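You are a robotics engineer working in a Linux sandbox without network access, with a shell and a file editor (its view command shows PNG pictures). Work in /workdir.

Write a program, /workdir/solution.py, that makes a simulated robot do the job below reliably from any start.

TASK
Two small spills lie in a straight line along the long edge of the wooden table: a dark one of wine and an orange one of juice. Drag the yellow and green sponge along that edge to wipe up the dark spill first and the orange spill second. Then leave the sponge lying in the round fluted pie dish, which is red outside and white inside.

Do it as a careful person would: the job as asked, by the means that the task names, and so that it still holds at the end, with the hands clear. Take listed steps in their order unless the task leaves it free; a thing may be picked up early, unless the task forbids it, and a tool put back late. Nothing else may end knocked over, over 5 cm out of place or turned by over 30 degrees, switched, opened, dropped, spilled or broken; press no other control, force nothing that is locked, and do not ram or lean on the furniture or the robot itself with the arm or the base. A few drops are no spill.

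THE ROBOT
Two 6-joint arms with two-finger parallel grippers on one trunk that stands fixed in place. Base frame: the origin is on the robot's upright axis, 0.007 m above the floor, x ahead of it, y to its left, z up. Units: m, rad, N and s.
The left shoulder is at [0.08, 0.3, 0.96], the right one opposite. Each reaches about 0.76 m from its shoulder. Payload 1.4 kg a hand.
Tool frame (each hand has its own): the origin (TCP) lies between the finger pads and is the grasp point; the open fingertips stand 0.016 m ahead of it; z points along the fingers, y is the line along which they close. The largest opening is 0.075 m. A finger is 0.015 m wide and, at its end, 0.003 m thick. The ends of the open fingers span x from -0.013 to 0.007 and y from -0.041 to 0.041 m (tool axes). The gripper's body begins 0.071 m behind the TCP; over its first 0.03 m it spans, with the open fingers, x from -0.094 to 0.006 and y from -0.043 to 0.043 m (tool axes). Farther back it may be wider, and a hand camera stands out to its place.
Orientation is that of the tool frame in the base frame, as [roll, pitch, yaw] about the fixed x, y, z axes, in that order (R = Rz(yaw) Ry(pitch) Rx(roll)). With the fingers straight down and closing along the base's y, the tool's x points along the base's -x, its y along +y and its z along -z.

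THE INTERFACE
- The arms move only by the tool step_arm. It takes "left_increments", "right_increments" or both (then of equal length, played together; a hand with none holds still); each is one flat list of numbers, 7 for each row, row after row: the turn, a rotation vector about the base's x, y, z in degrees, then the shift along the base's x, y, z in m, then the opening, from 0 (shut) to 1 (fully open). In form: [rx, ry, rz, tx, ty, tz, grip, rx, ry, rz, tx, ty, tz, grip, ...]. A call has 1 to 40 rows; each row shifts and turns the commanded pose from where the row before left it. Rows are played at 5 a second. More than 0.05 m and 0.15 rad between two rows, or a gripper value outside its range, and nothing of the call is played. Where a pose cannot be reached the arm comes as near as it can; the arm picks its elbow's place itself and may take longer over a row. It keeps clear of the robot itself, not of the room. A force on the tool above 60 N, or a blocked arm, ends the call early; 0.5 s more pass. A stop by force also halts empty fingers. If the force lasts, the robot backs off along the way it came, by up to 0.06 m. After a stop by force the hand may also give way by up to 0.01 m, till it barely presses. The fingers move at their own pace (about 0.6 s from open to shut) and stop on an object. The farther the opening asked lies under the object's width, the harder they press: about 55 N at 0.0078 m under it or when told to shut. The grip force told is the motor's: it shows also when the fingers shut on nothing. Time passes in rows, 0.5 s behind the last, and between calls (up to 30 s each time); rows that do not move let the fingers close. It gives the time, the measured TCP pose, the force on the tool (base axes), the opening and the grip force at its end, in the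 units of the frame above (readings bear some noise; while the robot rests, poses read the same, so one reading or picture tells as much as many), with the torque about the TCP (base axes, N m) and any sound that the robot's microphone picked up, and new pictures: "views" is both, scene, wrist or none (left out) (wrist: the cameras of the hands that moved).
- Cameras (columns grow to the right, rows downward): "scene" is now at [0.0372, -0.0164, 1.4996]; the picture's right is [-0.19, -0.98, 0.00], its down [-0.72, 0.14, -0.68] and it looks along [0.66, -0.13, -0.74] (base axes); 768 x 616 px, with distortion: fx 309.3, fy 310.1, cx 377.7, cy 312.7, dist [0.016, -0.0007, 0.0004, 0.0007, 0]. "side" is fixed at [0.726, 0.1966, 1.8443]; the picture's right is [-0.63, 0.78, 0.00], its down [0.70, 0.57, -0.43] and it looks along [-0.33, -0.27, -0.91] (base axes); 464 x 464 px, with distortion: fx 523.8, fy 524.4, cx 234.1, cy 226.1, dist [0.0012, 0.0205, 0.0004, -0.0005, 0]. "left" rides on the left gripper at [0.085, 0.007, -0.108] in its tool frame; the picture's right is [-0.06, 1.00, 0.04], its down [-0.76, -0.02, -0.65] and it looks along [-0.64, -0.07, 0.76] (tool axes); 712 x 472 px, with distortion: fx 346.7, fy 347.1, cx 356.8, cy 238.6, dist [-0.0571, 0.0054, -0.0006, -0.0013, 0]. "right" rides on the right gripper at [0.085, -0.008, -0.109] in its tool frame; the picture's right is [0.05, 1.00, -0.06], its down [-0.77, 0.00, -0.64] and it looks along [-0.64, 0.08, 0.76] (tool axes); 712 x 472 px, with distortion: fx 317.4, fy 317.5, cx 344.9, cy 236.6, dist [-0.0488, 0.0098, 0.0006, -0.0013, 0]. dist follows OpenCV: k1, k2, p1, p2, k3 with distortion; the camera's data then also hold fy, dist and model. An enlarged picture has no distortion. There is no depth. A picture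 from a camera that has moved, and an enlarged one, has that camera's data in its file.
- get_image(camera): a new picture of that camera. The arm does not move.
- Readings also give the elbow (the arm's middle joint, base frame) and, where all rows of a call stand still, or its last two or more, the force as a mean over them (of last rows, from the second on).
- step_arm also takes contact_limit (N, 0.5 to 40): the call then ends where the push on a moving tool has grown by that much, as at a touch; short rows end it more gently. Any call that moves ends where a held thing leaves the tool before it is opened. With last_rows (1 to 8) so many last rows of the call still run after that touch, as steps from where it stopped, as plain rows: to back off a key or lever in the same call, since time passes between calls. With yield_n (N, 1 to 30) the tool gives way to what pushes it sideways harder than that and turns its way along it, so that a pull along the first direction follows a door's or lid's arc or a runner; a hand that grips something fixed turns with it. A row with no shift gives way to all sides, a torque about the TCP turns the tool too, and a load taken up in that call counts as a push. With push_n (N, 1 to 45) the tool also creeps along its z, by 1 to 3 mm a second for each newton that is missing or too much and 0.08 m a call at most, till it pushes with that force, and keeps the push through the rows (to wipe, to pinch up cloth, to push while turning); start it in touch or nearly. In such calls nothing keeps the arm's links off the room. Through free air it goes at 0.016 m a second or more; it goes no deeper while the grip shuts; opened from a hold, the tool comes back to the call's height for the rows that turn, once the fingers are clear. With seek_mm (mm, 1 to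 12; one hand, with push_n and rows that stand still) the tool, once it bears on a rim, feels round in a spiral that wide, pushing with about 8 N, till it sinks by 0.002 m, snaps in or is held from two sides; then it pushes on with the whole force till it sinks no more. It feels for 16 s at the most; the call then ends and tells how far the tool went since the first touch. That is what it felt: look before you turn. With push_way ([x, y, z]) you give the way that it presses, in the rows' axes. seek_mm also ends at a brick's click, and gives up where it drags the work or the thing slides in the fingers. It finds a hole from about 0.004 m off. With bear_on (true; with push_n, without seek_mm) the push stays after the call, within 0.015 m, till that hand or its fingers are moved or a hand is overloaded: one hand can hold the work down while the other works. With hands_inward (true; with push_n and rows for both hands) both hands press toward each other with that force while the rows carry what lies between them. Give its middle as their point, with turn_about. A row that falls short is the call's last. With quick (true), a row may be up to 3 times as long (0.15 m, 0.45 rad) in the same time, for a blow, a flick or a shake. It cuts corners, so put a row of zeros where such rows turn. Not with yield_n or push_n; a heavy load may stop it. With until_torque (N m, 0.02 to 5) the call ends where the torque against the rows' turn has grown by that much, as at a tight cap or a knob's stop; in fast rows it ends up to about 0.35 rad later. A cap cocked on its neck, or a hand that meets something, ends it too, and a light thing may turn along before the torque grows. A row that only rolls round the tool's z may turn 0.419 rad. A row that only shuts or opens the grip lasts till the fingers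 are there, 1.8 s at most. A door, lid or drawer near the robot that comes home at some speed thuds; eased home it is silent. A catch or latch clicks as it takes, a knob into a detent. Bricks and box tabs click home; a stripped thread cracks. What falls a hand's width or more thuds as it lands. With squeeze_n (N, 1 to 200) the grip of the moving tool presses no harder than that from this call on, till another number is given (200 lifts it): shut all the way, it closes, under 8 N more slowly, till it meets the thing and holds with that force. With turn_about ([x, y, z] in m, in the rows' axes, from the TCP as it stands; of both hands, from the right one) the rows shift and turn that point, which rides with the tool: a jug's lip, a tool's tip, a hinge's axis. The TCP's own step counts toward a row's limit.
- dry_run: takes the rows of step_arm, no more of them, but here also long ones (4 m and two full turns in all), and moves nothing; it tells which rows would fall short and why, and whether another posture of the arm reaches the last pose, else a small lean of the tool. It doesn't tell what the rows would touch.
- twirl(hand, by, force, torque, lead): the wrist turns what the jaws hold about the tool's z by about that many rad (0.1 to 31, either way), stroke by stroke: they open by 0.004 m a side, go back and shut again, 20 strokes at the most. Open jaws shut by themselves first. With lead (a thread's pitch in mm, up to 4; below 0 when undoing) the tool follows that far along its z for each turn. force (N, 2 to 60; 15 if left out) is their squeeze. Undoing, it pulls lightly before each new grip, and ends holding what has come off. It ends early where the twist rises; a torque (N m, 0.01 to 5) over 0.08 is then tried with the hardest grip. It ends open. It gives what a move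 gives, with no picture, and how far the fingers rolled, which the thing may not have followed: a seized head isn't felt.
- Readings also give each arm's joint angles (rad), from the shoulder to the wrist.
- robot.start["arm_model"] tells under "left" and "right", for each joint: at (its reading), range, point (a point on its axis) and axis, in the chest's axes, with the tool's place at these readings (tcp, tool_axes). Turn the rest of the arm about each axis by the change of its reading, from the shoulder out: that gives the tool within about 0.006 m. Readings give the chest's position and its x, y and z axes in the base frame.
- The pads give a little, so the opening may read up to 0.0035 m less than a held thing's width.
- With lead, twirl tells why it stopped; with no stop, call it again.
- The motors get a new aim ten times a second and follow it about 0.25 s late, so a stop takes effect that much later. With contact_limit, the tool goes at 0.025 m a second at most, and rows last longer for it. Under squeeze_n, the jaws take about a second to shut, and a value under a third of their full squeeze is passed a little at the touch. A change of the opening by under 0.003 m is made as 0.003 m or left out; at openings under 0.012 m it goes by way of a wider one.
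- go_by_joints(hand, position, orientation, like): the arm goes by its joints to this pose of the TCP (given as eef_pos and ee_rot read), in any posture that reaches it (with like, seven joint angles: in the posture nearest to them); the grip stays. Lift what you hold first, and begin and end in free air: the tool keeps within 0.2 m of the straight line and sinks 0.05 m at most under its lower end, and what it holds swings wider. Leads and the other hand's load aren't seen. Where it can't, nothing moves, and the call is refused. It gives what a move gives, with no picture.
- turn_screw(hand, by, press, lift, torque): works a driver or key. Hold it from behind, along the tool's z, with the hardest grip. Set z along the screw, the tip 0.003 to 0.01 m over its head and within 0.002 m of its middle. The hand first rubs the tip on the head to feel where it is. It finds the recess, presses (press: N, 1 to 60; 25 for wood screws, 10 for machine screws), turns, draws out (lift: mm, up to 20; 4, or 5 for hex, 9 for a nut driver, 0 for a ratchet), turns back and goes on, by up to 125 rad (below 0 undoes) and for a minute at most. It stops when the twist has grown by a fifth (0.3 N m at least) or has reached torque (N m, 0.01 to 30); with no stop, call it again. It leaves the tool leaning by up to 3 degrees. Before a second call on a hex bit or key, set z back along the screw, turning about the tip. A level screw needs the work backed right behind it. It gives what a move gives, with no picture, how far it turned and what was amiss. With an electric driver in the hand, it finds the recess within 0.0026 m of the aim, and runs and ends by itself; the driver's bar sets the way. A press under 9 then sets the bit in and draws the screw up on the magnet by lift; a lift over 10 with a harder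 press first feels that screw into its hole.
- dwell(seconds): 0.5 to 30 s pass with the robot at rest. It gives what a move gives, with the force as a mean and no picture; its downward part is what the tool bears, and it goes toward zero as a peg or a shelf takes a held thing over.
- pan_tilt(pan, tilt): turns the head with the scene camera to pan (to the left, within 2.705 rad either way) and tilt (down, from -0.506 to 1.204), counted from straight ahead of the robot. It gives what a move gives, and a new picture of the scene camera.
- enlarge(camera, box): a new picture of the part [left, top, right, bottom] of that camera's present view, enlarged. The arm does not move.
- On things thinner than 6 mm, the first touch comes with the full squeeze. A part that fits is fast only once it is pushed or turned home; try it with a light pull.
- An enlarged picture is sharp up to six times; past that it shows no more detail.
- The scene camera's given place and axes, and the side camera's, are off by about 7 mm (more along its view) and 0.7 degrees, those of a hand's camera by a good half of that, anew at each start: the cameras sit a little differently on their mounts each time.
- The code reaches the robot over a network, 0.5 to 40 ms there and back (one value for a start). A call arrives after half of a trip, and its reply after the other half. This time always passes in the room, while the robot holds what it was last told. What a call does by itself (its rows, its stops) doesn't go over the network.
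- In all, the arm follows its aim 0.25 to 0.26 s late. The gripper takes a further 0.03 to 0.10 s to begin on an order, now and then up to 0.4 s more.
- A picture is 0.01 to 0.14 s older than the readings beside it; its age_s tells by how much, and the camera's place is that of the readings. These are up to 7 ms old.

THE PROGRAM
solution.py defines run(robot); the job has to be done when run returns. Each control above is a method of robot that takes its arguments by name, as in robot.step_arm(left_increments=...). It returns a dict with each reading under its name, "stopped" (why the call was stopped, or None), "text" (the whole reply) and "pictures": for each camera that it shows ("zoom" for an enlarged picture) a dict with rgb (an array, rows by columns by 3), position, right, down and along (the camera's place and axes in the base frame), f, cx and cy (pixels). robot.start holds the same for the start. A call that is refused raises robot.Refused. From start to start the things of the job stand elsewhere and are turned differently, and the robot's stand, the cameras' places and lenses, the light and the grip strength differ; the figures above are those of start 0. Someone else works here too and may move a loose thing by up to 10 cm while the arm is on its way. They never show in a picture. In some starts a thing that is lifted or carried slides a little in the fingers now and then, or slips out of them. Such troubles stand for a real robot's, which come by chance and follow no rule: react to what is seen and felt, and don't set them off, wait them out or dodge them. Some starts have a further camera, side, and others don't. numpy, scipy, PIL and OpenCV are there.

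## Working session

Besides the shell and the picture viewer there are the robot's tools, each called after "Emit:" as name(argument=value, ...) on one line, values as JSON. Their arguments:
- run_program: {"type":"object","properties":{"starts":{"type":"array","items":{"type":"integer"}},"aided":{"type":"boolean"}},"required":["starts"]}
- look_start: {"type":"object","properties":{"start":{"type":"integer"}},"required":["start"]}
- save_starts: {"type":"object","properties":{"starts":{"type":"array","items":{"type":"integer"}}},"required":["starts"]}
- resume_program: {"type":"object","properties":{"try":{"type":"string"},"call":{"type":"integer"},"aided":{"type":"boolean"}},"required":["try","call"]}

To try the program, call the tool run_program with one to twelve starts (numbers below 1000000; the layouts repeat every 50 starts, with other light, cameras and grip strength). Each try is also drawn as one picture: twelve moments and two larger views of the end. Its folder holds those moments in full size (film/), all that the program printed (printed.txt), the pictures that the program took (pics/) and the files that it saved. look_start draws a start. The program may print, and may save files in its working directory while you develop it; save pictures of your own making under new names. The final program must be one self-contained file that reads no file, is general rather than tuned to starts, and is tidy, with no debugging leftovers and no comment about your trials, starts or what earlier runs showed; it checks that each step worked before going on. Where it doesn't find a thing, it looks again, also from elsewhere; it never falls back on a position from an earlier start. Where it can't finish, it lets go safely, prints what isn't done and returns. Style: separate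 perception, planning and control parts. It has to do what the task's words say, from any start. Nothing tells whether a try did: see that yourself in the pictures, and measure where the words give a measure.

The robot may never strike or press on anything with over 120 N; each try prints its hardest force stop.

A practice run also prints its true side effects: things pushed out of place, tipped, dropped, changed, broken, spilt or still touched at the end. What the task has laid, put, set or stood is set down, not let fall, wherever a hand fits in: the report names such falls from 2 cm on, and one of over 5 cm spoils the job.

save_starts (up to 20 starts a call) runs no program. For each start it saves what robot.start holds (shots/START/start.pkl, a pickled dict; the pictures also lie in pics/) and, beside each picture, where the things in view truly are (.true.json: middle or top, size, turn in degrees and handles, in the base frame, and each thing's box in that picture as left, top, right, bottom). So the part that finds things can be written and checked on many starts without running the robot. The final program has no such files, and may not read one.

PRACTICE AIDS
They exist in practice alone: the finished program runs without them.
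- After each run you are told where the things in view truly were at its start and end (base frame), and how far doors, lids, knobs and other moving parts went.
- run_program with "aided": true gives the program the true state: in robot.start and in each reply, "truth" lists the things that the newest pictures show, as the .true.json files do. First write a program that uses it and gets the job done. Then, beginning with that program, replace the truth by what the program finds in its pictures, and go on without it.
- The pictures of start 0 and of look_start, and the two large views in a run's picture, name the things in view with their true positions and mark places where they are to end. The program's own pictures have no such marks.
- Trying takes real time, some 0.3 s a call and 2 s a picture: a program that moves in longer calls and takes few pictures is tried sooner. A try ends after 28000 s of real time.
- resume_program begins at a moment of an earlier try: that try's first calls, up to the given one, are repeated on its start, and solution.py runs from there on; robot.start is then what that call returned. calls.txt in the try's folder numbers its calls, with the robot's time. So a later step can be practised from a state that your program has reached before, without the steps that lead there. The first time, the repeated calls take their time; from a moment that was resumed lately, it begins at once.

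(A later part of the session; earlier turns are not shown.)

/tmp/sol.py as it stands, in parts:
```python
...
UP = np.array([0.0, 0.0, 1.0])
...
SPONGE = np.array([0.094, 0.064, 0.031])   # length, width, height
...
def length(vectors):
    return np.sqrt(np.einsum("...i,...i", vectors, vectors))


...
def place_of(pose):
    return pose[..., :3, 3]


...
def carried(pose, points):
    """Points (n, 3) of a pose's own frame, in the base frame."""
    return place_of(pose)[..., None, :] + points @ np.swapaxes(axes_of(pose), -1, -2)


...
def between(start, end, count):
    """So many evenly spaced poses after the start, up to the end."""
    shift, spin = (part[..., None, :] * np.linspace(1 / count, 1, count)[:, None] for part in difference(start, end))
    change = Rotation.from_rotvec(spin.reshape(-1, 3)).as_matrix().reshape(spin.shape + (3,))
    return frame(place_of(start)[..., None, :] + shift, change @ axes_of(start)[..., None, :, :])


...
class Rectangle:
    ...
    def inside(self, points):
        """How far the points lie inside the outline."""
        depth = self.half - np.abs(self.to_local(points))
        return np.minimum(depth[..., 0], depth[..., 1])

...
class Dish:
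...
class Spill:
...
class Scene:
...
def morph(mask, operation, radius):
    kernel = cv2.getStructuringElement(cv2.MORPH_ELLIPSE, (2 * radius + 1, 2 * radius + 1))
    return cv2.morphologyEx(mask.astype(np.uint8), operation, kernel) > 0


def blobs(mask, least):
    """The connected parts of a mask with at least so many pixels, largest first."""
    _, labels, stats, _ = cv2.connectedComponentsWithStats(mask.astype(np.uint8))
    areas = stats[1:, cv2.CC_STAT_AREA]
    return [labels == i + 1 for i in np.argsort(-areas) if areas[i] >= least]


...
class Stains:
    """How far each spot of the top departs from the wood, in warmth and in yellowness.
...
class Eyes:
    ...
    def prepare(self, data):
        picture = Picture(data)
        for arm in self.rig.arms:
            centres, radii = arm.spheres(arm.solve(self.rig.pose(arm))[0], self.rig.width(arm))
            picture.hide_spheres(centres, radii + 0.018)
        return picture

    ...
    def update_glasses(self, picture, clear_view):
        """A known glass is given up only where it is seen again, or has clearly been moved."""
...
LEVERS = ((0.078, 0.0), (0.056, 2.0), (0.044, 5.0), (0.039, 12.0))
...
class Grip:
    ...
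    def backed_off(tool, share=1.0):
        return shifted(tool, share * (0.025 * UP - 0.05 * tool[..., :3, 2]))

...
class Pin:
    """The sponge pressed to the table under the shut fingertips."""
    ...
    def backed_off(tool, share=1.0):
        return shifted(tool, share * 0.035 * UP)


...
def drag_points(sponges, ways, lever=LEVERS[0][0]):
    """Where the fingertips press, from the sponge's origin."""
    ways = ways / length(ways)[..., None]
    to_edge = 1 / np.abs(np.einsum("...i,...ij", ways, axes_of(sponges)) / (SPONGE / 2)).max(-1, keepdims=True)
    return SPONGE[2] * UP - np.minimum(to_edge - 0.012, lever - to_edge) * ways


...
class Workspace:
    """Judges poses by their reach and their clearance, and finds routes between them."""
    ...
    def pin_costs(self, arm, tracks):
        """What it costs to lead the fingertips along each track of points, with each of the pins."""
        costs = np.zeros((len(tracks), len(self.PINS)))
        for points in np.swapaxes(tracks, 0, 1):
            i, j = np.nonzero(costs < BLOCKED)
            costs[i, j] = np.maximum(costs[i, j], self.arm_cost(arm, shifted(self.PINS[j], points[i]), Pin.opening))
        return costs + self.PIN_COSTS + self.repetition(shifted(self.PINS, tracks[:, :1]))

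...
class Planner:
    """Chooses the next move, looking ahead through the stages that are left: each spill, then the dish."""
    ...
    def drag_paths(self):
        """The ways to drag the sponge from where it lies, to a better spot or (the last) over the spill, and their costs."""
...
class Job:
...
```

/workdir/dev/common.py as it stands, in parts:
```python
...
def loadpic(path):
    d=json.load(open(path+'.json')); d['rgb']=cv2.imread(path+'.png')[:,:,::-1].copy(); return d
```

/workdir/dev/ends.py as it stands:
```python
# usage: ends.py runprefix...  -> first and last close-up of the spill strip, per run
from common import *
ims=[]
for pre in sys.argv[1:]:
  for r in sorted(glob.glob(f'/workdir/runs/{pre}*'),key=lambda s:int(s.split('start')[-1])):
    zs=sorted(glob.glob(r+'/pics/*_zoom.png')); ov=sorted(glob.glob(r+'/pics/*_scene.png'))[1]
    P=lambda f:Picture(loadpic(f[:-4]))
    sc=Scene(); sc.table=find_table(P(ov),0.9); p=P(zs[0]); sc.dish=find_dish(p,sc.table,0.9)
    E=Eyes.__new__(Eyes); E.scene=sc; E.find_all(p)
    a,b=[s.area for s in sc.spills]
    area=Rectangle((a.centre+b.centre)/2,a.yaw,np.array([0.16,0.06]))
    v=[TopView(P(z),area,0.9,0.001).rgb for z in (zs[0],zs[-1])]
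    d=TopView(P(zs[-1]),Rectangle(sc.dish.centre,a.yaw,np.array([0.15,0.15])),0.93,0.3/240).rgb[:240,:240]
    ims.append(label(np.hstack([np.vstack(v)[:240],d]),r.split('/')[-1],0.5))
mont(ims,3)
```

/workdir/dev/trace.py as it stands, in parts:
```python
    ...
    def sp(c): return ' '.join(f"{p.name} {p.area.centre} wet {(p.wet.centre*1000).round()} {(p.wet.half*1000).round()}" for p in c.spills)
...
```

```bash
cd /workdir && python dev/ends.py 035; grep measured runs/035_start68/log.txt; grep -B25 -A12 "NEW pie" runs/035_start32/log.txt | tail -40 | cut -c1-220; grep -E "wipe|spill vis" runs/035_start39/log.txt runs/035_start35/log.txt | cut -c1-200
```

```text
  measured (0.822,-0.156,0.921,51) expected (0.835,-0.165,0.900,53) error so far [0. 0. 0.]
  measured (0.838,-0.166,0.901,51) expected (0.835,-0.165,0.900,53) error so far [-0.014  0.008  0.021]
  measured (0.836,-0.158,0.899,50) expected (0.835,-0.165,0.900,53) error so far [-0.011  0.007  0.021]
  measured (0.835,-0.164,0.901,50) expected (0.835,-0.165,0.900,53) error so far [-0.011  0.013  0.02 ]
  measured (0.836,-0.162,0.899,49) expected (0.835,-0.165,0.900,53) error so far [-0.011  0.013  0.021]
  measured (0.834,-0.166,0.902,49) expected (0.835,-0.165,0.900,53) error so far [-0.01   0.016  0.02 ]
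  measured (0.837,-0.169,0.899,50) expected (0.835,-0.165,0.900,53) error so far [-0.011  0.015  0.021]
  measured (0.835,-0.166,0.899,51) expected (0.835,-0.165,0.900,53) error so far [-0.01   0.01   0.021]
  measured (0.835,-0.166,0.900,51) expected (0.835,-0.165,0.900,53) error so far [-0.01   0.009  0.02 ]
  measured (0.834,-0.159,0.901,49) expected (0.835,-0.165,0.900,53) error so far [-0.01   0.008  0.02 ]
  measured (0.835,-0.169,0.900,51) expected (0.835,-0.165,0.900,53) error so far [-0.012  0.013  0.021]
  measured (0.837,-0.160,0.899,49) expected (0.835,-0.165,0.900,53) error so far [-0.012  0.009  0.021]
  scene sponge (0.542,-0.061,0.900,76) dish [0.617 0.14 ] 0.12 glasses [ 0.589 -0.283] [0.5   0.314] wine [ 0.438 -0.04 ] wet [0. 0.] [33. 32.] juice [0.443 0.118] wet [0. 0.] [31. 25.]
take Rgrip42/20 (0.542,-0.061,0.900,76) via (0.203,-0.505,1.060,125) (0.203,-0.505,1.060,125) (0.461,-0.118,1.002,76)
    t=14.9 right at [ 0.46  -0.122  1.004] err [-1. -4.  2.] rot [-0.  -0.4 -0.6] F [-5.3, -1.0, -2.9] w 0.075 0.0
  pic4 enlarge scene truth [0.544, -0.053, 0.913] 75 top 0.929 
  scene sponge (0.542,-0.061,0.900,76) dish [0.617 0.14 ] 0.12 glasses [0.5   0.314] [ 0.589 -0.283] wine [ 0.438 -0.04 ] wet [0. 0.] [33. 32.] juice [0.443 0.118] wet [0. 0.] [31. 25.]
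  pic5 get_image right truth [0.544, -0.053, 0.913] 75 top 0.929 
  measured (0.545,-0.051,0.903,76) expected (0.542,-0.061,0.900,76) error so far [0. 0. 0.]
--
  pic12 enlarge scene truth [0.452, 0.064, 0.913] 15 top 0.929 
  scene sponge (0.449,0.055,0.900,15) dish [0.618 0.139] 0.119 glasses [ 0.589 -0.283] [0.5   0.314] 
  pic13 get_image left truth [0.452, 0.064, 0.913] 15 top 0.929 
  measured (0.450,0.056,0.912,12) expected (0.449,0.055,0.900,15) error so far [0. 0. 0.]
    t=94.1 left at [0.413 0.048 0.988] err [-3. -0.  1.] rot [-0.2  0.7 -0.5] F [-2.2, 4.7, -1.7] w 0.075 0.1
    t=95.7 left at [0.427 0.049 0.97 ] err [-3. -2.  5.] rot [-0.3  0.1  0. ] F [0.0, -1.3, 1.7] w 0.075 0.1
    t=96.6 left at [0.428 0.05  0.966] err [-2. -2.  5.] rot [-0.2  0.1  0. ] F [-0.3, -0.1, 1.7] w 0.075 0.2
  pic14 get_image left truth [0.452, 0.064, 0.913] 15 top 0.929 
  measured (0.449,0.059,0.889,14) expected (0.449,0.055,0.900,15) error so far [0.001 0.    0.012]
    t=98.3 left at [0.434 0.051 0.953] err [-2. -2.  5.] rot [-0.1  0.1 -0.3] F [-0.3, -1.3, 1.4] w 0.075 0.1
  pic15 get_image left truth [0.452, 0.064, 0.913] 15 top 0.929 
  measured (0.448,0.056,0.900,14) expected (0.449,0.055,0.900,15) error so far [0.002 0.004 0.001]
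    t=99.4 left at [0.437 0.053 0.948] err [-3. -2.  5.] rot [0.  0.  0.1] F [0.4, -1.4, 2.6] w 0.075 0.1
    t=100.5 left at [0.442 0.054 0.938] err [-2. -2.  6.] rot [ 0.1 -0.1  0.1] F [-0.6, -0.9, 1.0] w 0.075 0.0
    t=101.9 left at [0.449 0.056 0.925] err [-2. -1.  5.] rot [ 0.2 -0.1  0.2] F [-1.9, -0.6, 1.0] w 0.075 0.1
    t=103.4 left at [0.451 0.055 0.925] err [ 0. -2.  6.] rot [-0.1 -0.5  0.1] F [-1.4, 0.5, 1.8] w 0.0363 8.4
    STOPPED stopped in row 4 (left hand): the held thing left the tool; the commanded pose is now the measured one
    t=106.7 left at [0.447 0.057 0.951] err [-1.  1. -9.] rot [1.1 1.1 0. ] F [0.3, -0.1, -3.1] w 0.0361 7.6
place Lgrip42/0 (0.568,0.153,0.981,165) (0.582,0.149,0.945,165) (0.595,0.145,0.908,165) via (0.454,0.053,0.980,14) (0.454,0.053,0.980,14) (0.568,0.153,1.006,165)
    t=111.1 left at [0.567 0.154 1.008] err [-1.  1.  2.] rot [-0.2 -0.5  0.5] F [-7.2, 2.3, -3.0] w 0.0361 7.6
  pic16 enlarge scene truth [0.567, 0.16, 0.99] 167 top 1.01 
  scene sponge (0.449,0.055,0.900,15) dish [0.618 0.14 ] 0.12 glasses [ 0.589 -0.283] [0.5   0.314] 
    t=113.5 left at [0.591 0.146 0.936] err [ 4. -2. 20.] rot [-0.9 -2.6  0.1] F [-0.4, -0.2, 4.0] w 0.0361 8.6
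    t=114.9 left at [0.591 0.146 0.93 ] err [ 3. -2. 14.] rot [-0.7 -2.1  0.1] F [-2.2, 0.7, 1.3] w 0.075 0.0
    t=117.4 left at [0.554 0.156 0.992] err [ -0.   0. -10.] rot [0.2 0.9 0. ] F [0.5, -0.1, -1.9] w 0.075 0.2
  pic17 get_image left truth [0.59, 0.153, 0.92] 167 top 0.935 NEW pie dish [0.631, 0.151, 0.918] 
    t=121.6 left at [0.202 0.5   1.06 ] err [-0. -0.  1.] rot [ 0.2 -0.   0.2] F [-1.2, -3.2, -4.2] w 0.075 0.0
  pic18 enlarge scene truth [0.59, 0.153, 0.92] 167 top 0.935 
  spill visible True 
  scene sponge (0.584,0.143,0.908,168) dish [0.621 0.139] 0.12 glasses [ 0.589 -0.283] [0.5   0.314] 
The sponge lies in the pie dish.
Rgrip42/20 (stop) wipe:wine wipe:juice aside Lgrip42/0 (stop) place
runs/035_start39/log.txt:wipe Lgrip42/32 (0.443,-0.122,0.900,124) (0.428,0.077,0.900,124) (0.412,0.076,0.900,124) (0.420,-0.033,0.900,124) via (0.569,-0.041,0.956,130) (0.569,-0.041,0.956,130) (0.425,
runs/035_start39/log.txt:The wine is wiped up.
runs/035_start39/log.txt:  spill visible True juice [0.408 0.19 ] wet [0. 0.] [35. 32.]
runs/035_start39/log.txt:wipe Lgrip42/32 (0.428,0.032,0.900,124) (0.413,0.230,0.900,124) (0.397,0.229,0.900,124) (0.405,0.120,0.900,124) via (0.549,0.057,0.960,143) (0.549,0.057,0.960,143) (0.410,0.05
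runs/035_start39/log.txt:  spill visible True juice [0.408 0.19 ] wet [-6. 28.] [39. 16.]
runs/035_start39/log.txt:wipe Lgrip42/32 (0.401,0.023,0.900,124) (0.386,0.222,0.900,124) (0.370,0.221,0.900,124) (0.378,0.112,0.900,124) via (0.367,0.321,0.960,139) (0.367,0.321,0.960,139) (0.383,0.05
runs/035_start39/log.txt:  spill visible True juice [0.408 0.19 ] wet [-5. 24.] [40. 20.]
runs/035_start39/log.txt:wipe Lgrip42/32 (0.405,0.025,0.900,109) (0.390,0.218,0.900,109) (0.374,0.217,0.900,109) (0.382,0.113,0.900,109) via (0.367,0.330,0.960,118) (0.367,0.330,0.960,118) (0.394,0.05
runs/035_start39/log.txt:The juice is wiped up.
runs/035_start39/log.txt:  spill visible True 
runs/035_start39/log.txt:  spill visible True 
runs/035_start39/log.txt:Lgrip42/32 wipe:wine wipe:juice wipe:juice wipe:juice place
runs/035_start35/log.txt:  spill visible True wine [ 0.427 -0.079] wet [0. 0.] [34. 32.] juice [0.439 0.086] wet [0. 0.] [28. 29.]
runs/035_start35/log.txt:wipe Lgrip42/20 (0.429,-0.160,0.900,116) (0.438,-0.041,0.900,116) (0.422,-0.039,0.900,116) (0.414,-0.148,0.900,116) via (0.432,-0.074,0.960,93) (0.432,-0.074,0.960,93) (0.420,
runs/035_start35/log.txt:The wine is wiped up.
runs/035_start35/log.txt:  spill visible True juice [0.439 0.086] wet [0. 0.] [28. 29.]
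runs/035_start35/log.txt:wipe Lgrip42/20 (0.435,-0.074,0.900,146) (0.450,0.125,0.900,146) (0.434,0.126,0.900,146) (0.426,0.017,0.900,146) via (0.546,-0.056,0.960,144) (0.546,-0.056,0.960,144) (0.418,-
runs/035_start35/log.txt:  spill visible True juice [0.439 0.086] wet [-26.   4.] [12.  7.]
runs/035_start35/log.txt:wipe Lgrip42/20 (0.429,-0.099,0.900,131) (0.444,0.102,0.900,131) (0.428,0.103,0.900,131) (0.420,-0.008,0.900,131) via (0.419,0.216,0.960,139) (0.419,0.216,0.960,139) (0.416,-0
runs/035_start35/log.txt:The juice is wiped up.
runs/035_start35/log.txt:  spill visible True 
runs/035_start35/log.txt:  spill visible True 
runs/035_start35/log.txt:Rpin(0,54,88) Lgrip42/20 wipe:wine wipe:juice wipe:juice place
```

View /workdir/m.png

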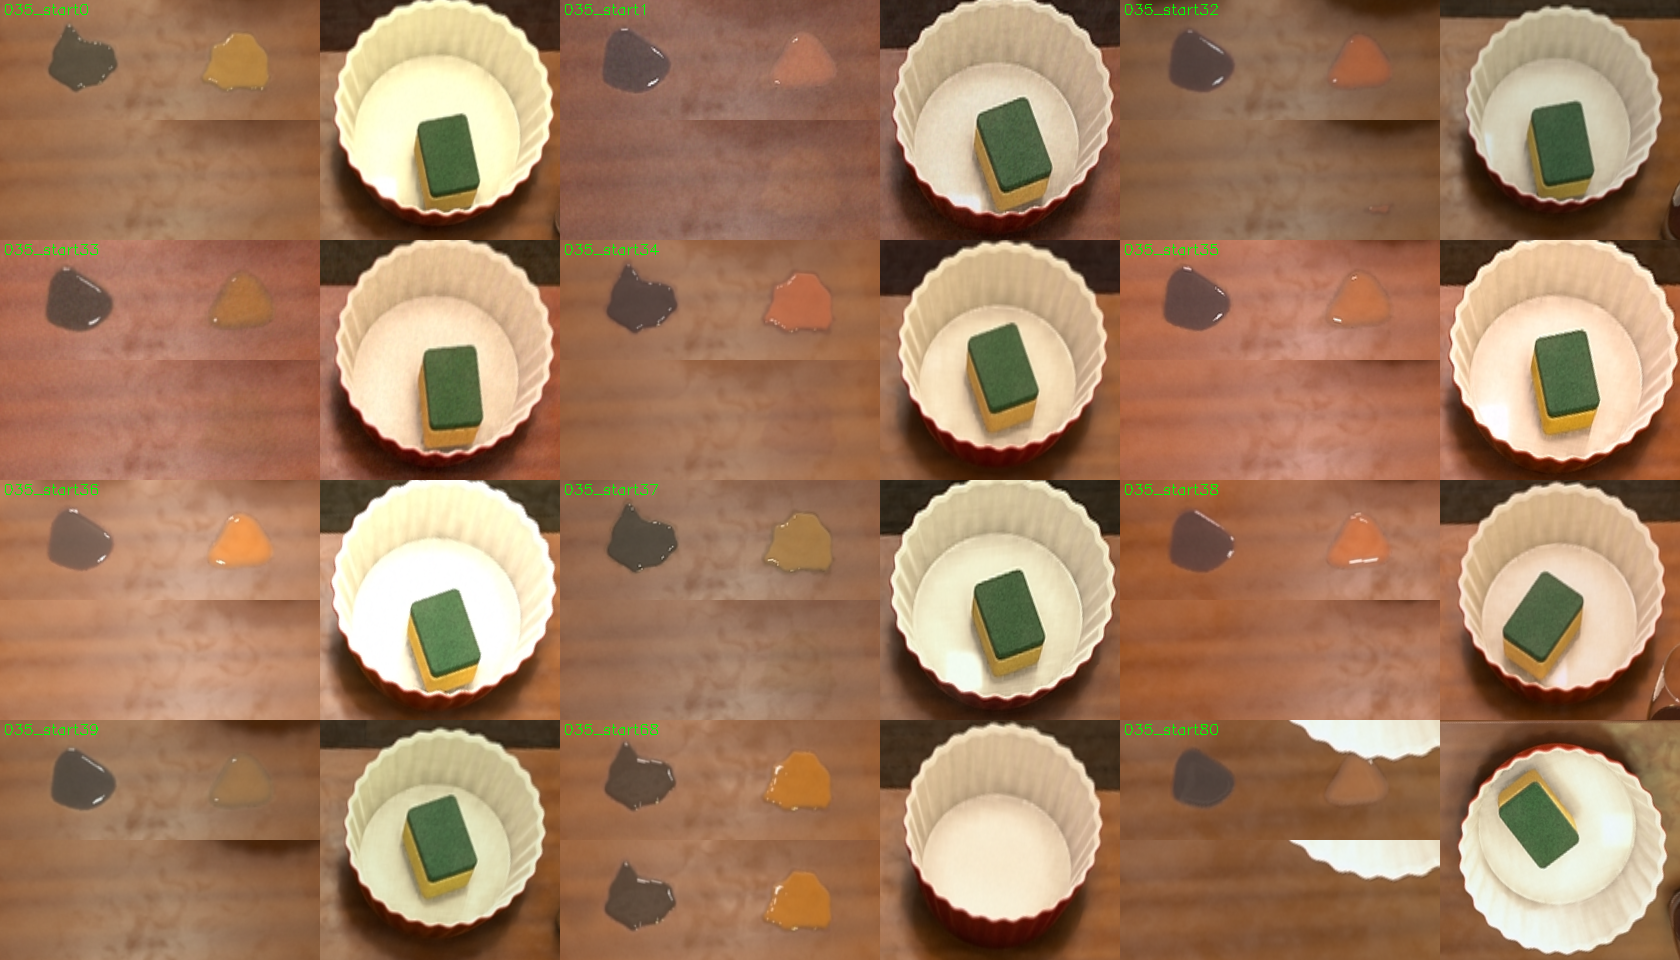

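```bash
cd /workdir && sed -n 8,62p runs/035_start32/log.txt | cut -c1-250; cat dev/e3.py; cat dev/ends.py; ls runs/035_start32/film | head -20
```

```text
take Rgrip42/20 (0.542,-0.061,0.900,76) via (0.203,-0.505,1.060,125) (0.203,-0.505,1.060,125) (0.461,-0.118,1.002,76)
    t=14.9 right at [ 0.46  -0.122  1.004] err [-1. -4.  2.] rot [-0.  -0.4 -0.6] F [-5.3, -1.0, -2.9] w 0.075 0.0
  pic4 enlarge scene truth [0.544, -0.053, 0.913] 75 top 0.929 
  scene sponge (0.542,-0.061,0.900,76) dish [0.617 0.14 ] 0.12 glasses [0.5   0.314] [ 0.589 -0.283] wine [ 0.438 -0.04 ] wet [0. 0.] [33. 32.] juice [0.443 0.118] wet [0. 0.] [31. 25.]
  pic5 get_image right truth [0.544, -0.053, 0.913] 75 top 0.929 
  measured (0.545,-0.051,0.903,76) expected (0.542,-0.061,0.900,76) error so far [0. 0. 0.]
    t=16.8 right at [ 0.529 -0.115  0.992] err [-1. -2.  5.] rot [-0.  -0.5 -0.2] F [-1.9, 0.5, -0.5] w 0.075 0.0
    t=18.5 right at [ 0.533 -0.103  0.969] err [-0. -2.  8.] rot [ 0.5 -0.7  0. ] F [-0.2, -1.2, 2.2] w 0.075 0.0
  pic6 get_image right truth [0.544, -0.053, 0.913] 75 top 0.929 
  measured (0.541,-0.061,0.900,75) expected (0.542,-0.061,0.900,76) error so far [0.003 0.011 0.003]
    t=20.0 right at [ 0.533 -0.095  0.947] err [-0. -2.  2.] rot [0.2 0.2 0.3] F [2.9, -0.3, 1.8] w 0.075 0.1
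    t=20.9 right at [ 0.532 -0.095  0.948] err [-1. -2. -1.] rot [-0.   0.4  0.2] F [-3.2, -1.1, -1.9] w 0.075 0.0
    t=21.9 right at [ 0.533 -0.095  0.954] err [-1. -2.  2.] rot [ 0.2 -0.   0.3] F [-4.7, -3.0, -2.3] w 0.075 0.0
  pic7 get_image right truth [0.544, -0.053, 0.913] 75 top 0.929 
  measured (0.542,-0.061,0.900,75) expected (0.542,-0.061,0.900,76) error so far [0.002 0.011 0.003]
    t=23.1 right at [ 0.535 -0.093  0.951] err [ 0. -3.  6.] rot [ 0.4 -0.6  0. ] F [-2.4, -1.5, 1.7] w 0.075 0.0
    t=24.0 right at [ 0.534 -0.093  0.947] err [ 0. -3.  4.] rot [ 0.3 -0.4  0. ] F [1.7, -1.0, 1.5] w 0.075 0.1
    t=25.1 right at [ 0.536 -0.087  0.943] err [ 1. -2.  9.] rot [ 0.7 -0.9  0.1] F [0.1, -0.6, 2.5] w 0.075 0.0
    t=26.1 right at [ 0.534 -0.087  0.936] err [-0. -2.  7.] rot [ 0.6 -0.5  0.2] F [0.2, -0.3, 1.3] w 0.075 0.2
    t=27.2 right at [ 0.537 -0.081  0.927] err [-0. -2.  9.] rot [ 0.6 -0.8  0. ] F [0.2, -0.2, 1.1] w 0.075 0.2
    STOPPED stopped in row 2 (right hand): the held thing left the tool; the commanded pose is now the measured one
    t=30.2 right at [ 0.539 -0.079  0.928] err [ 1. -0. 10.] rot [ 0.9 -0.8  0.3] F [-3.3, -1.7, 2.2] w 0.0357 7.8
    t=31.6 right at [ 0.536 -0.08   0.964] err [-1.  0.  4.] rot [ 0.7 -0.1  0.2] F [-8.1, -1.9, -3.1] w 0.0357 6.7
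wipe Rgrip42/20 (0.442,-0.200,0.900,58) (0.447,-0.001,0.900,58) (0.431,-0.000,0.900,58) (0.428,-0.109,0.900,58) via (0.537,-0.081,0.960,75) (0.537,-0.081,0.960,75) (0.431,-0.217,0.960,58)
    t=36.9 right at [ 0.432 -0.215  0.957] err [ 0.  2. -3.] rot [-0.   0.7  0.3] F [4.9, 1.5, 0.4] w 0.0357 6.3
    t=47.4 right at [ 0.424 -0.121  0.923] err [22. 29. 30.] rot [ 6.3 -6.4  2.5] F [3.1, 5.7, 5.0] w 0.0359 8.4
    t=48.5 right at [ 0.423 -0.119  0.926] err [12. 12. 15.] rot [ 3.  -3.5  0.8] F [2.1, 2.9, 0.1] w 0.0359 7.6
    t=50.0 right at [ 0.415 -0.125  0.953] err [-3.  1. -7.] rot [-0.3  1.1  0.2] F [0.9, 0.6, -2.8] w 0.0357 6.3
    t=51.3 right at [ 0.403 -0.182  0.959] err [ 1.  0. -1.] rot [-0.2  0.2 -0.4] F [5.6, 1.4, 0.7] w 0.0357 6.7
  pic8 enlarge scene truth [0.416, -0.156, 0.943] 55 top 0.963 
  scene sponge (0.542,-0.061,0.900,76) dish [0.617 0.14 ] 0.12 glasses [0.5   0.314] [ 0.589 -0.283] wine [ 0.438 -0.04 ] wet [0. 0.] [33. 32.] juice [0.443 0.118] wet [0. 0.] [31. 25.]
The wine is wiped up.
  spill visible True juice [0.443 0.118] wet [0. 0.] [31. 25.]
wipe Rgrip42/20 (0.447,-0.042,0.900,73) (0.452,0.150,0.900,73) (0.436,0.150,0.900,73) (0.433,0.049,0.900,73) via (0.402,-0.183,0.960,56) (0.402,-0.183,0.960,56) (0.441,-0.061,0.960,73)
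    t=56.0 right at [ 0.441 -0.064  0.962] err [-0. -3.  2.] rot [-0.2 -0.5 -0.7] F [-6.6, -3.4, -2.9] w 0.0357 6.7
    t=65.6 right at [0.432 0.036 0.923] err [17. 38. 38.] rot [ 8.2 -6.2  2.1] F [2.3, 5.5, 5.9] w 0.0359 7.8
    t=66.8 right at [0.431 0.039 0.927] err [ 9. 16. 18.] rot [ 3.9 -3.1  0.9] F [1.7, 2.8, 1.3] w 0.0359 7.0
    t=68.3 right at [0.425 0.031 0.95 ] err [ -3.   1. -10.] rot [-0.8  1.1  0.1] F [0.3, -0.3, -2.2] w 0.0357 6.0
    t=69.5 right at [ 0.444 -0.032  0.953] err [ 1.  2. -7.] rot [-0.5  0.7 -0.3] F [5.5, 3.5, 0.4] w 0.0357 6.2
  pic9 enlarge scene truth [0.451, -0.004, 0.935] 76 top 0.956 
  scene sponge (0.542,-0.061,0.900,76) dish [0.617 0.14 ] 0.12 glasses [0.5   0.314] [ 0.589 -0.283] juice [0.443 0.118] wet [0. 0.] [31. 25.]
The juice is wiped up.
  spill visible True 
set aside Rgrip42/20 (0.449,0.061,0.900,15) via (0.443,-0.034,0.960,77) (0.443,-0.034,0.960,77) (0.429,0.056,0.960,15)
    t=74.9 right at [0.428 0.055 0.962] err [-2. -1.  2.] rot [0.6 0.1 0.1] F [-4.0, -5.8, -2.1] w 0.0357 6.8
    t=76.6 right at [0.427 0.055 0.926] err [ 3.  4. 16.] rot [ 1.5 -1.5 -0.2] F [1.7, 2.0, 4.7] w 0.0359 7.3
    t=78.4 right at [0.427 0.054 0.927] err [ 4.  3. 17.] rot [ 1.6 -1.7 -0.3] F [-0.8, -0.7, 0.8] w 0.0747 0.0
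    t=81.0 right at [0.391 0.045 0.989] err [  1.   1. -10.] rot [-0.8  1.   0.2] F [0.3, -1.5, -3.1] w 0.0747 0.0
  pic10 get_image right truth [0.452, 0.064, 0.913] 15 top 0.929 
    t=85.2 right at [ 0.199 -0.516  1.055] err [-1.  0. -2.] rot [-0.1  0.  -0.2] F [-1.2, 3.3, -5.7] w 0.0747 0.2
  pic11 enlarge scene truth [0.452, 0.064, 0.913] 15 top 0.929 
  spill visible True 
  scene sponge (0.449,0.055,0.900,15) dish [0.617 0.14 ] 0.12 glasses [ 0.589 -0.283] [0.5   0.314] 
take Lgrip42/0 (0.449,0.055,0.900,15) via (0.203,0.505,1.060,55) (0.341,0.217,1.022,13) (0.338,0.139,1.007,8)
    t=91.8 left at [0.335 0.138 1.011] err [-3. -1.  4.] rot [ 0.4  0.2 -0.5] F [-0.1, 1.3, 0.6] w 0.075 0.1
from common import *
ims=[]; N=int(sys.argv[1])
for r in sys.argv[2:]:
    r='/workdir/runs/'+r
    zs=sorted(glob.glob(r+'/pics/*_zoom.png')); ov=sorted(glob.glob(r+'/pics/*_scene.png'))[1]
    ts=[s['reply']['t'] for s in pickle.load(open(r+'/shots.pkl','rb')) if s['name']=='enlarge']
    P=lambda f:Picture(loadpic(f[:-4]))
    sc=Scene(); sc.table=find_table(P(ov),0.9); p=P(zs[0]); sc.dish=find_dish(p,sc.table,0.9)
    E=Eyes.__new__(Eyes); E.scene=sc; E.find_all(p)
    a,b=[s.area for s in sc.spills]
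    area=Rectangle((a.centre+b.centre)/2,a.yaw,np.array([0.16,0.06]))
    sel=[0]+list(range(-N,0))
    v=[TopView(P(zs[i]),area,0.9,0.001).rgb.astype(float) for i in sel]
    m=np.median(v[-1],(0,1))
    ims+= [label(np.clip(128+4*(cv2.GaussianBlur(x,(0,0),1.)-m),0,255).astype(np.uint8),f'{r[-11:]} {ts[i]}',0.5) for x,i in zip(v,sel)]
mont(ims,N+1 if N>1 else 6)
# usage: ends.py runprefix...  -> first and last close-up of the spill strip, per run
from common import *
ims=[]
for pre in sys.argv[1:]:
  for r in sorted(glob.glob(f'/workdir/runs/{pre}*'),key=lambda s:int(s.split('start')[-1])):
    zs=sorted(glob.glob(r+'/pics/*_zoom.png')); ov=sorted(glob.glob(r+'/pics/*_scene.png'))[1]
    P=lambda f:Picture(loadpic(f[:-4]))
    sc=Scene(); sc.table=find_table(P(ov),0.9); p=P(zs[0]); sc.dish=find_dish(p,sc.table,0.9)
    E=Eyes.__new__(Eyes); E.scene=sc; E.find_all(p)
    a,b=[s.area for s in sc.spills]
    area=Rectangle((a.centre+b.centre)/2,a.yaw,np.array([0.16,0.06]))
    v=[TopView(P(z),area,0.9,0.001).rgb for z in (zs[0],zs[-1])]
    d=TopView(P(zs[-1]),Rectangle(sc.dish.centre,a.yaw,np.array([0.15,0.15])),0.93,0.3/240).rgb[:240,:240]
    ims.append(label(np.hstack([np.vstack(v)[:240],d]),r.split('/')[-1],0.5))
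mont(ims,3)
00_0s.png
01_7s.png
02_20s.png
03_25s.png
04_37s.png
05_51s.png
06_70s.png
07_81s.png
08_92s.png
09_98s.png
10_111s.png
11_122s.png
```

View /workdir/runs/035_start32/film.png

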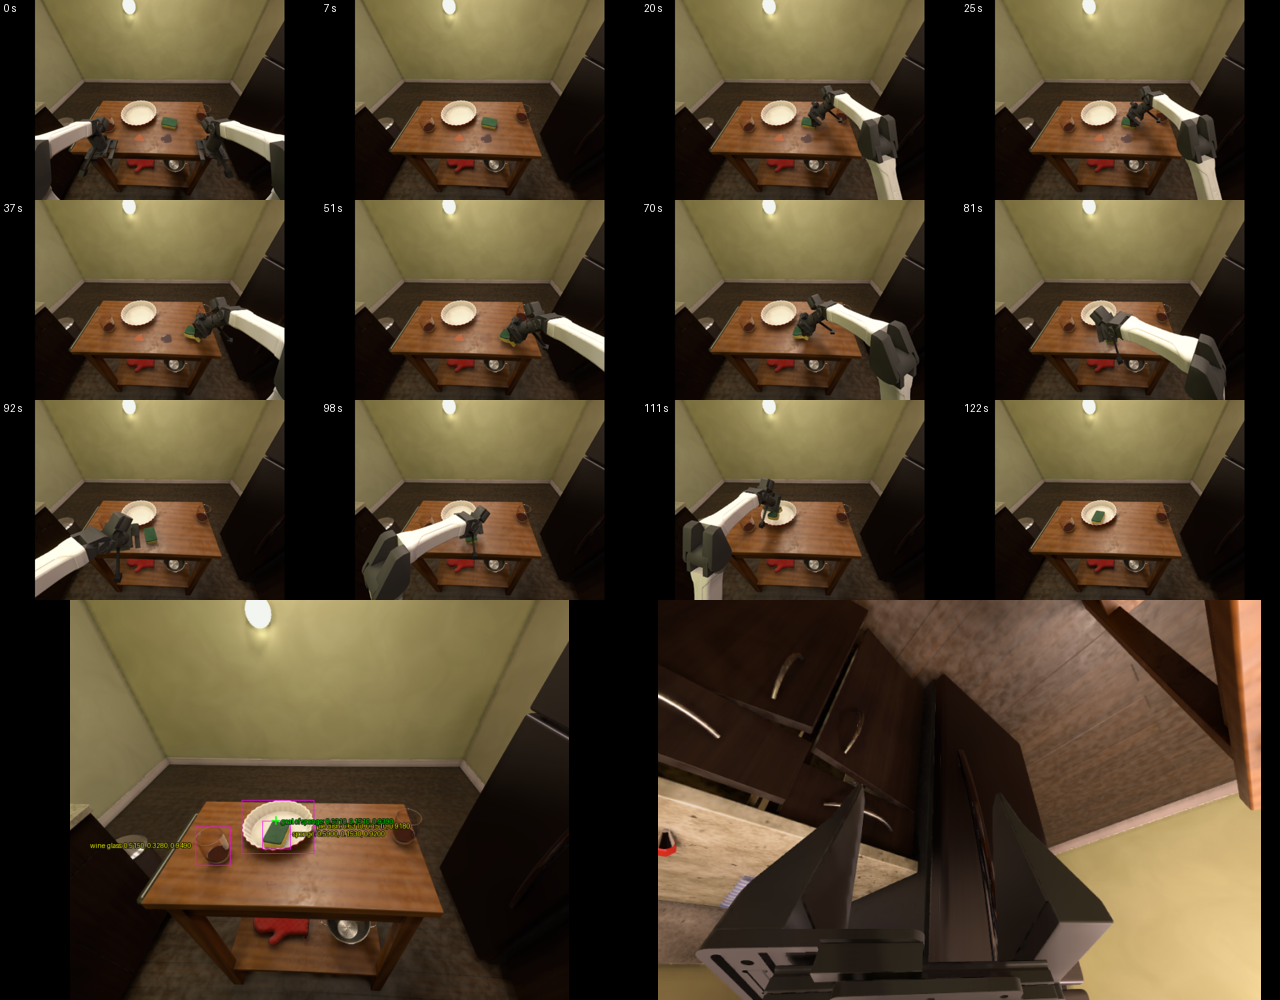

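```bash
cd /workdir/dev && python e3.py 5 035_start32 035_start35 035_start39 034_start29
```

```text
(no output)
```

View /workdir/m.png

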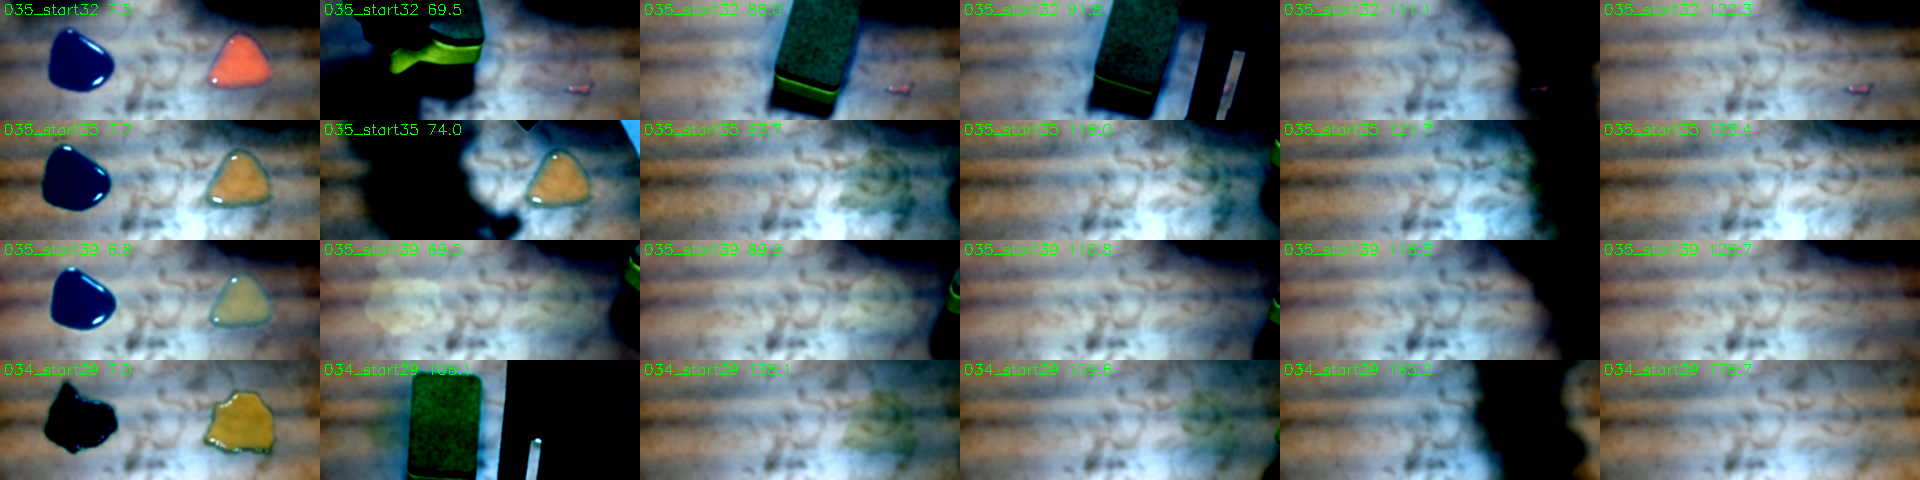

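```bash
cd /workdir/dev && cat >> common.py <<'E'
def undict(d):
    R=lambda r: r and Rectangle(**r)
    return Scene(d['eye'],R(d['table']),d['height'],d['dish'] and Dish(**d['dish']),d['sponge'],d['glasses'],
        d['spills'] and [Spill(s['name'],R(s['area']),s['colour'],R(s['wet']),s['wipes']) for s in d['spills']],d['tried'])
def shots(run):
    """yield (index, shot, job) with the job's scene, readings and errors as they were"""
    fs=[f[:-4] for f in sorted(glob.glob(run+'/pics/*.png')) if '/000_' not in f]
    for i,(s,f) in enumerate(zip(pickle.load(open(run+'/shots.pkl','rb')),fs)):
        class F(FakeRobot):
            def __init__(r): r.start=s['reply']
            def get_image(r,camera,f=f): return dict(pictures={camera:loadpic(f)})
            def enlarge(r,f=f,**k): return dict(pictures={'zoom':loadpic(f)})
        J=Job(F()); J.scene=J.eyes.scene=undict(s['scene']); s['file']=f
        for a,e in zip(J.rig.arms,s['errors']): a.error=e
        yield i,s,J
E
cat > e4.py <<'E'
from common import *
ims=[]
for r in sorted(sum([glob.glob(f'/workdir/runs/{p}*') for p in sys.argv[1:]],[])):
    for i,s,J in shots(r):
        sc=J.scene
        if s['name']=='enlarge' and sc.spills and sc.spills[0].wipes:
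            p=J.eyes.prepare(loadpic(s['file'])); J.eyes.update_glasses(p,False); sp=sc.spills[0]
            S=Stains(p,sc,[x.area for x in sc.spills]); c=length(sp.colour); o=[]
            for margin,share,floor in ((-0.012,0.55,3.5),(-0.006,0.5,3.5),(-0.006,0.4,3.5),(-0.006,0.4,4.5)):
                wet=S.view.seen&(sp.area.inside(S.view.points)>margin)&(length(S.colour-sp.colour)<(1.15-share)*c+1)&(S.colour@sp.colour/c>max(share*c,floor))
                if sp.name=='wine': wet&=S.grey
                o.append([max([0]+[int(b.sum()) for b in blobs(m,1)]) for m in (morph(wet,cv2.MORPH_OPEN,1),wet)])
            if np.any(o): print(r[-11:],i,sp.name,round(c,1),o,flush=True)
E
python e4.py 029 032 034 035
```

```text
029_start12 16 wine 13.1 [[0, 1], [0, 0], [0, 0], [0, 0]]
029_start12 17 wine 13.1 [[0, 1], [0, 1], [0, 1], [0, 1]]
029_start12 19 wine 13.1 [[0, 0], [0, 0], [0, 1], [0, 1]]
/029_start3 9 juice 10.2 [[0, 1], [0, 0], [0, 1], [0, 1]]
/029_start5 9 juice 9.5 [[0, 0], [0, 0], [5, 7], [0, 0]]
/029_start7 18 juice 10.5 [[51, 72], [78, 95], [197, 212], [163, 174]]
/029_start7 19 juice 10.5 [[0, 11], [5, 17], [44, 53], [36, 42]]
032_start11 12 juice 14.6 [[0, 0], [0, 0], [30, 35], [30, 35]]
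032_start14 18 juice 14.2 [[0, 0], [0, 0], [0, 2], [0, 2]]
032_start17 26 juice 9.3 [[0, 0], [0, 0], [5, 13], [0, 0]]
032_start20 9 juice 22.8 [[0, 0], [0, 0], [0, 6], [0, 6]]
034_start28 16 juice 30.0 [[0, 0], [0, 0], [0, 4], [0, 4]]
034_start29 18 juice 14.9 [[76, 79], [135, 139], [486, 519], [486, 519]]
034_start29 19 juice 14.9 [[0, 0], [0, 4], [62, 67], [62, 67]]
034_start30 47 juice 11.6 [[0, 13], [0, 11], [5, 17], [5, 17]]
034_start30 48 juice 11.6 [[0, 14], [0, 16], [10, 24], [10, 24]]
034_start30 50 juice 11.6 [[0, 3], [0, 1], [0, 2], [0, 2]]
034_start30 51 juice 11.6 [[0, 2], [0, 1], [0, 7], [0, 7]]
034_start30 53 juice 11.6 [[0, 19], [0, 6], [0, 12], [0, 12]]
034_start30 54 juice 11.6 [[0, 7], [0, 15], [5, 22], [5, 22]]
034_start30 56 juice 11.6 [[0, 2], [0, 1], [0, 1], [0, 1]]
034_start30 57 juice 11.6 [[0, 1], [0, 1], [0, 3], [0, 3]]
034_start30 59 juice 11.6 [[0, 5], [0, 1], [0, 6], [0, 6]]
034_start58 18 juice 13.7 [[0, 2], [0, 2], [0, 3], [0, 3]]
034_start67 16 juice 27.8 [[0, 0], [0, 0], [0, 1], [0, 1]]
/035_start1 15 juice 11.7 [[0, 0], [0, 0], [12, 16], [12, 16]]
035_start34 13 juice 18.2 [[9, 23], [5, 15], [5, 15], [5, 15]]
035_start35 13 juice 9.7 [[51, 62], [65, 68], [141, 147], [93, 100]]
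035_start35 14 juice 9.7 [[0, 3], [0, 6], [25, 31], [13, 13]]
035_start39 9 juice 5.3 [[12, 38], [11, 38], [11, 38], [0, 8]]
035_start39 10 juice 5.3 [[62, 75], [62, 76], [66, 83], [43, 56]]
035_start39 11 juice 5.3 [[8, 11], [0, 0], [0, 0], [0, 0]]
035_start80 34 juice 10.5 [[0, 0], [0, 1], [0, 2], [0, 1]]
```

```bash
cd /workdir/dev && cat > p7.py <<'E'
from common import *
import matplotlib; matplotlib.use('Agg'); import matplotlib.pyplot as plt
*_,(i,s,J)=shots('/workdir/runs/'+sys.argv[1]); sc=J.scene; sc.tried.clear()
arm=J.rig.arms[1]; W=Workspace(sc); sponge=sc.sponge
g=np.array(list(product(np.arange(-0.045,0.046,0.005),np.arange(-0.03,0.031,0.005),[SPONGE[2]])))
pts=carried(sponge,g); c=W.pin_costs(arm,pts[:,None]); cm=c.min(1)
c2=W.pin_costs(arm,np.stack([pts,pts+0.035*UP],1)).min(1)
fig,ax=plt.subplots(1,2,figsize=(14,7))
for a,v in zip(ax,(cm,c2)):
    a.scatter(pts[:,0],pts[:,1],c=np.minimum(v,30),s=100); a.set_aspect(1)
    for p,x in zip(pts,v):
        if x<1000: a.text(p[0],p[1],f'{x:.0f}',fontsize=7,color='w',ha='center',va='center')
plt.tight_layout(); plt.savefig('/workdir/m.png',dpi=90)
P=Planner(sc,J.grips); paths,costs,_=P.drag_paths()
for i in range(24):
    path=paths[i]; o=[]
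    for lever,_ in LEVERS[2:]:
        places = place_of(np.r_[path[:1], between(path[:2], path[1:], 5).reshape(-1, 4, 4), Pin.backed_off(path[::2])])
        dp=drag_points(sponge, place_of(path[-1] - path[0]), lever); places+=dp
        o+=[places[0,:2],P.space.pin_costs(arm,places[None,:1]).min().round(1),P.space.pin_costs(arm,places[None]).min().round(1)]
    print(i*15,costs[i].round(1),*o)
E
python p7.py 035_start68
```

```text
Traceback (most recent call last):
  File "/workdir/dev/p7.py", line 2, in <module>
    import matplotlib; matplotlib.use('Agg'); import matplotlib.pyplot as plt
    ^^^^^^^^^^^^^^^^^
ModuleNotFoundError: No module named 'matplotlib'
```

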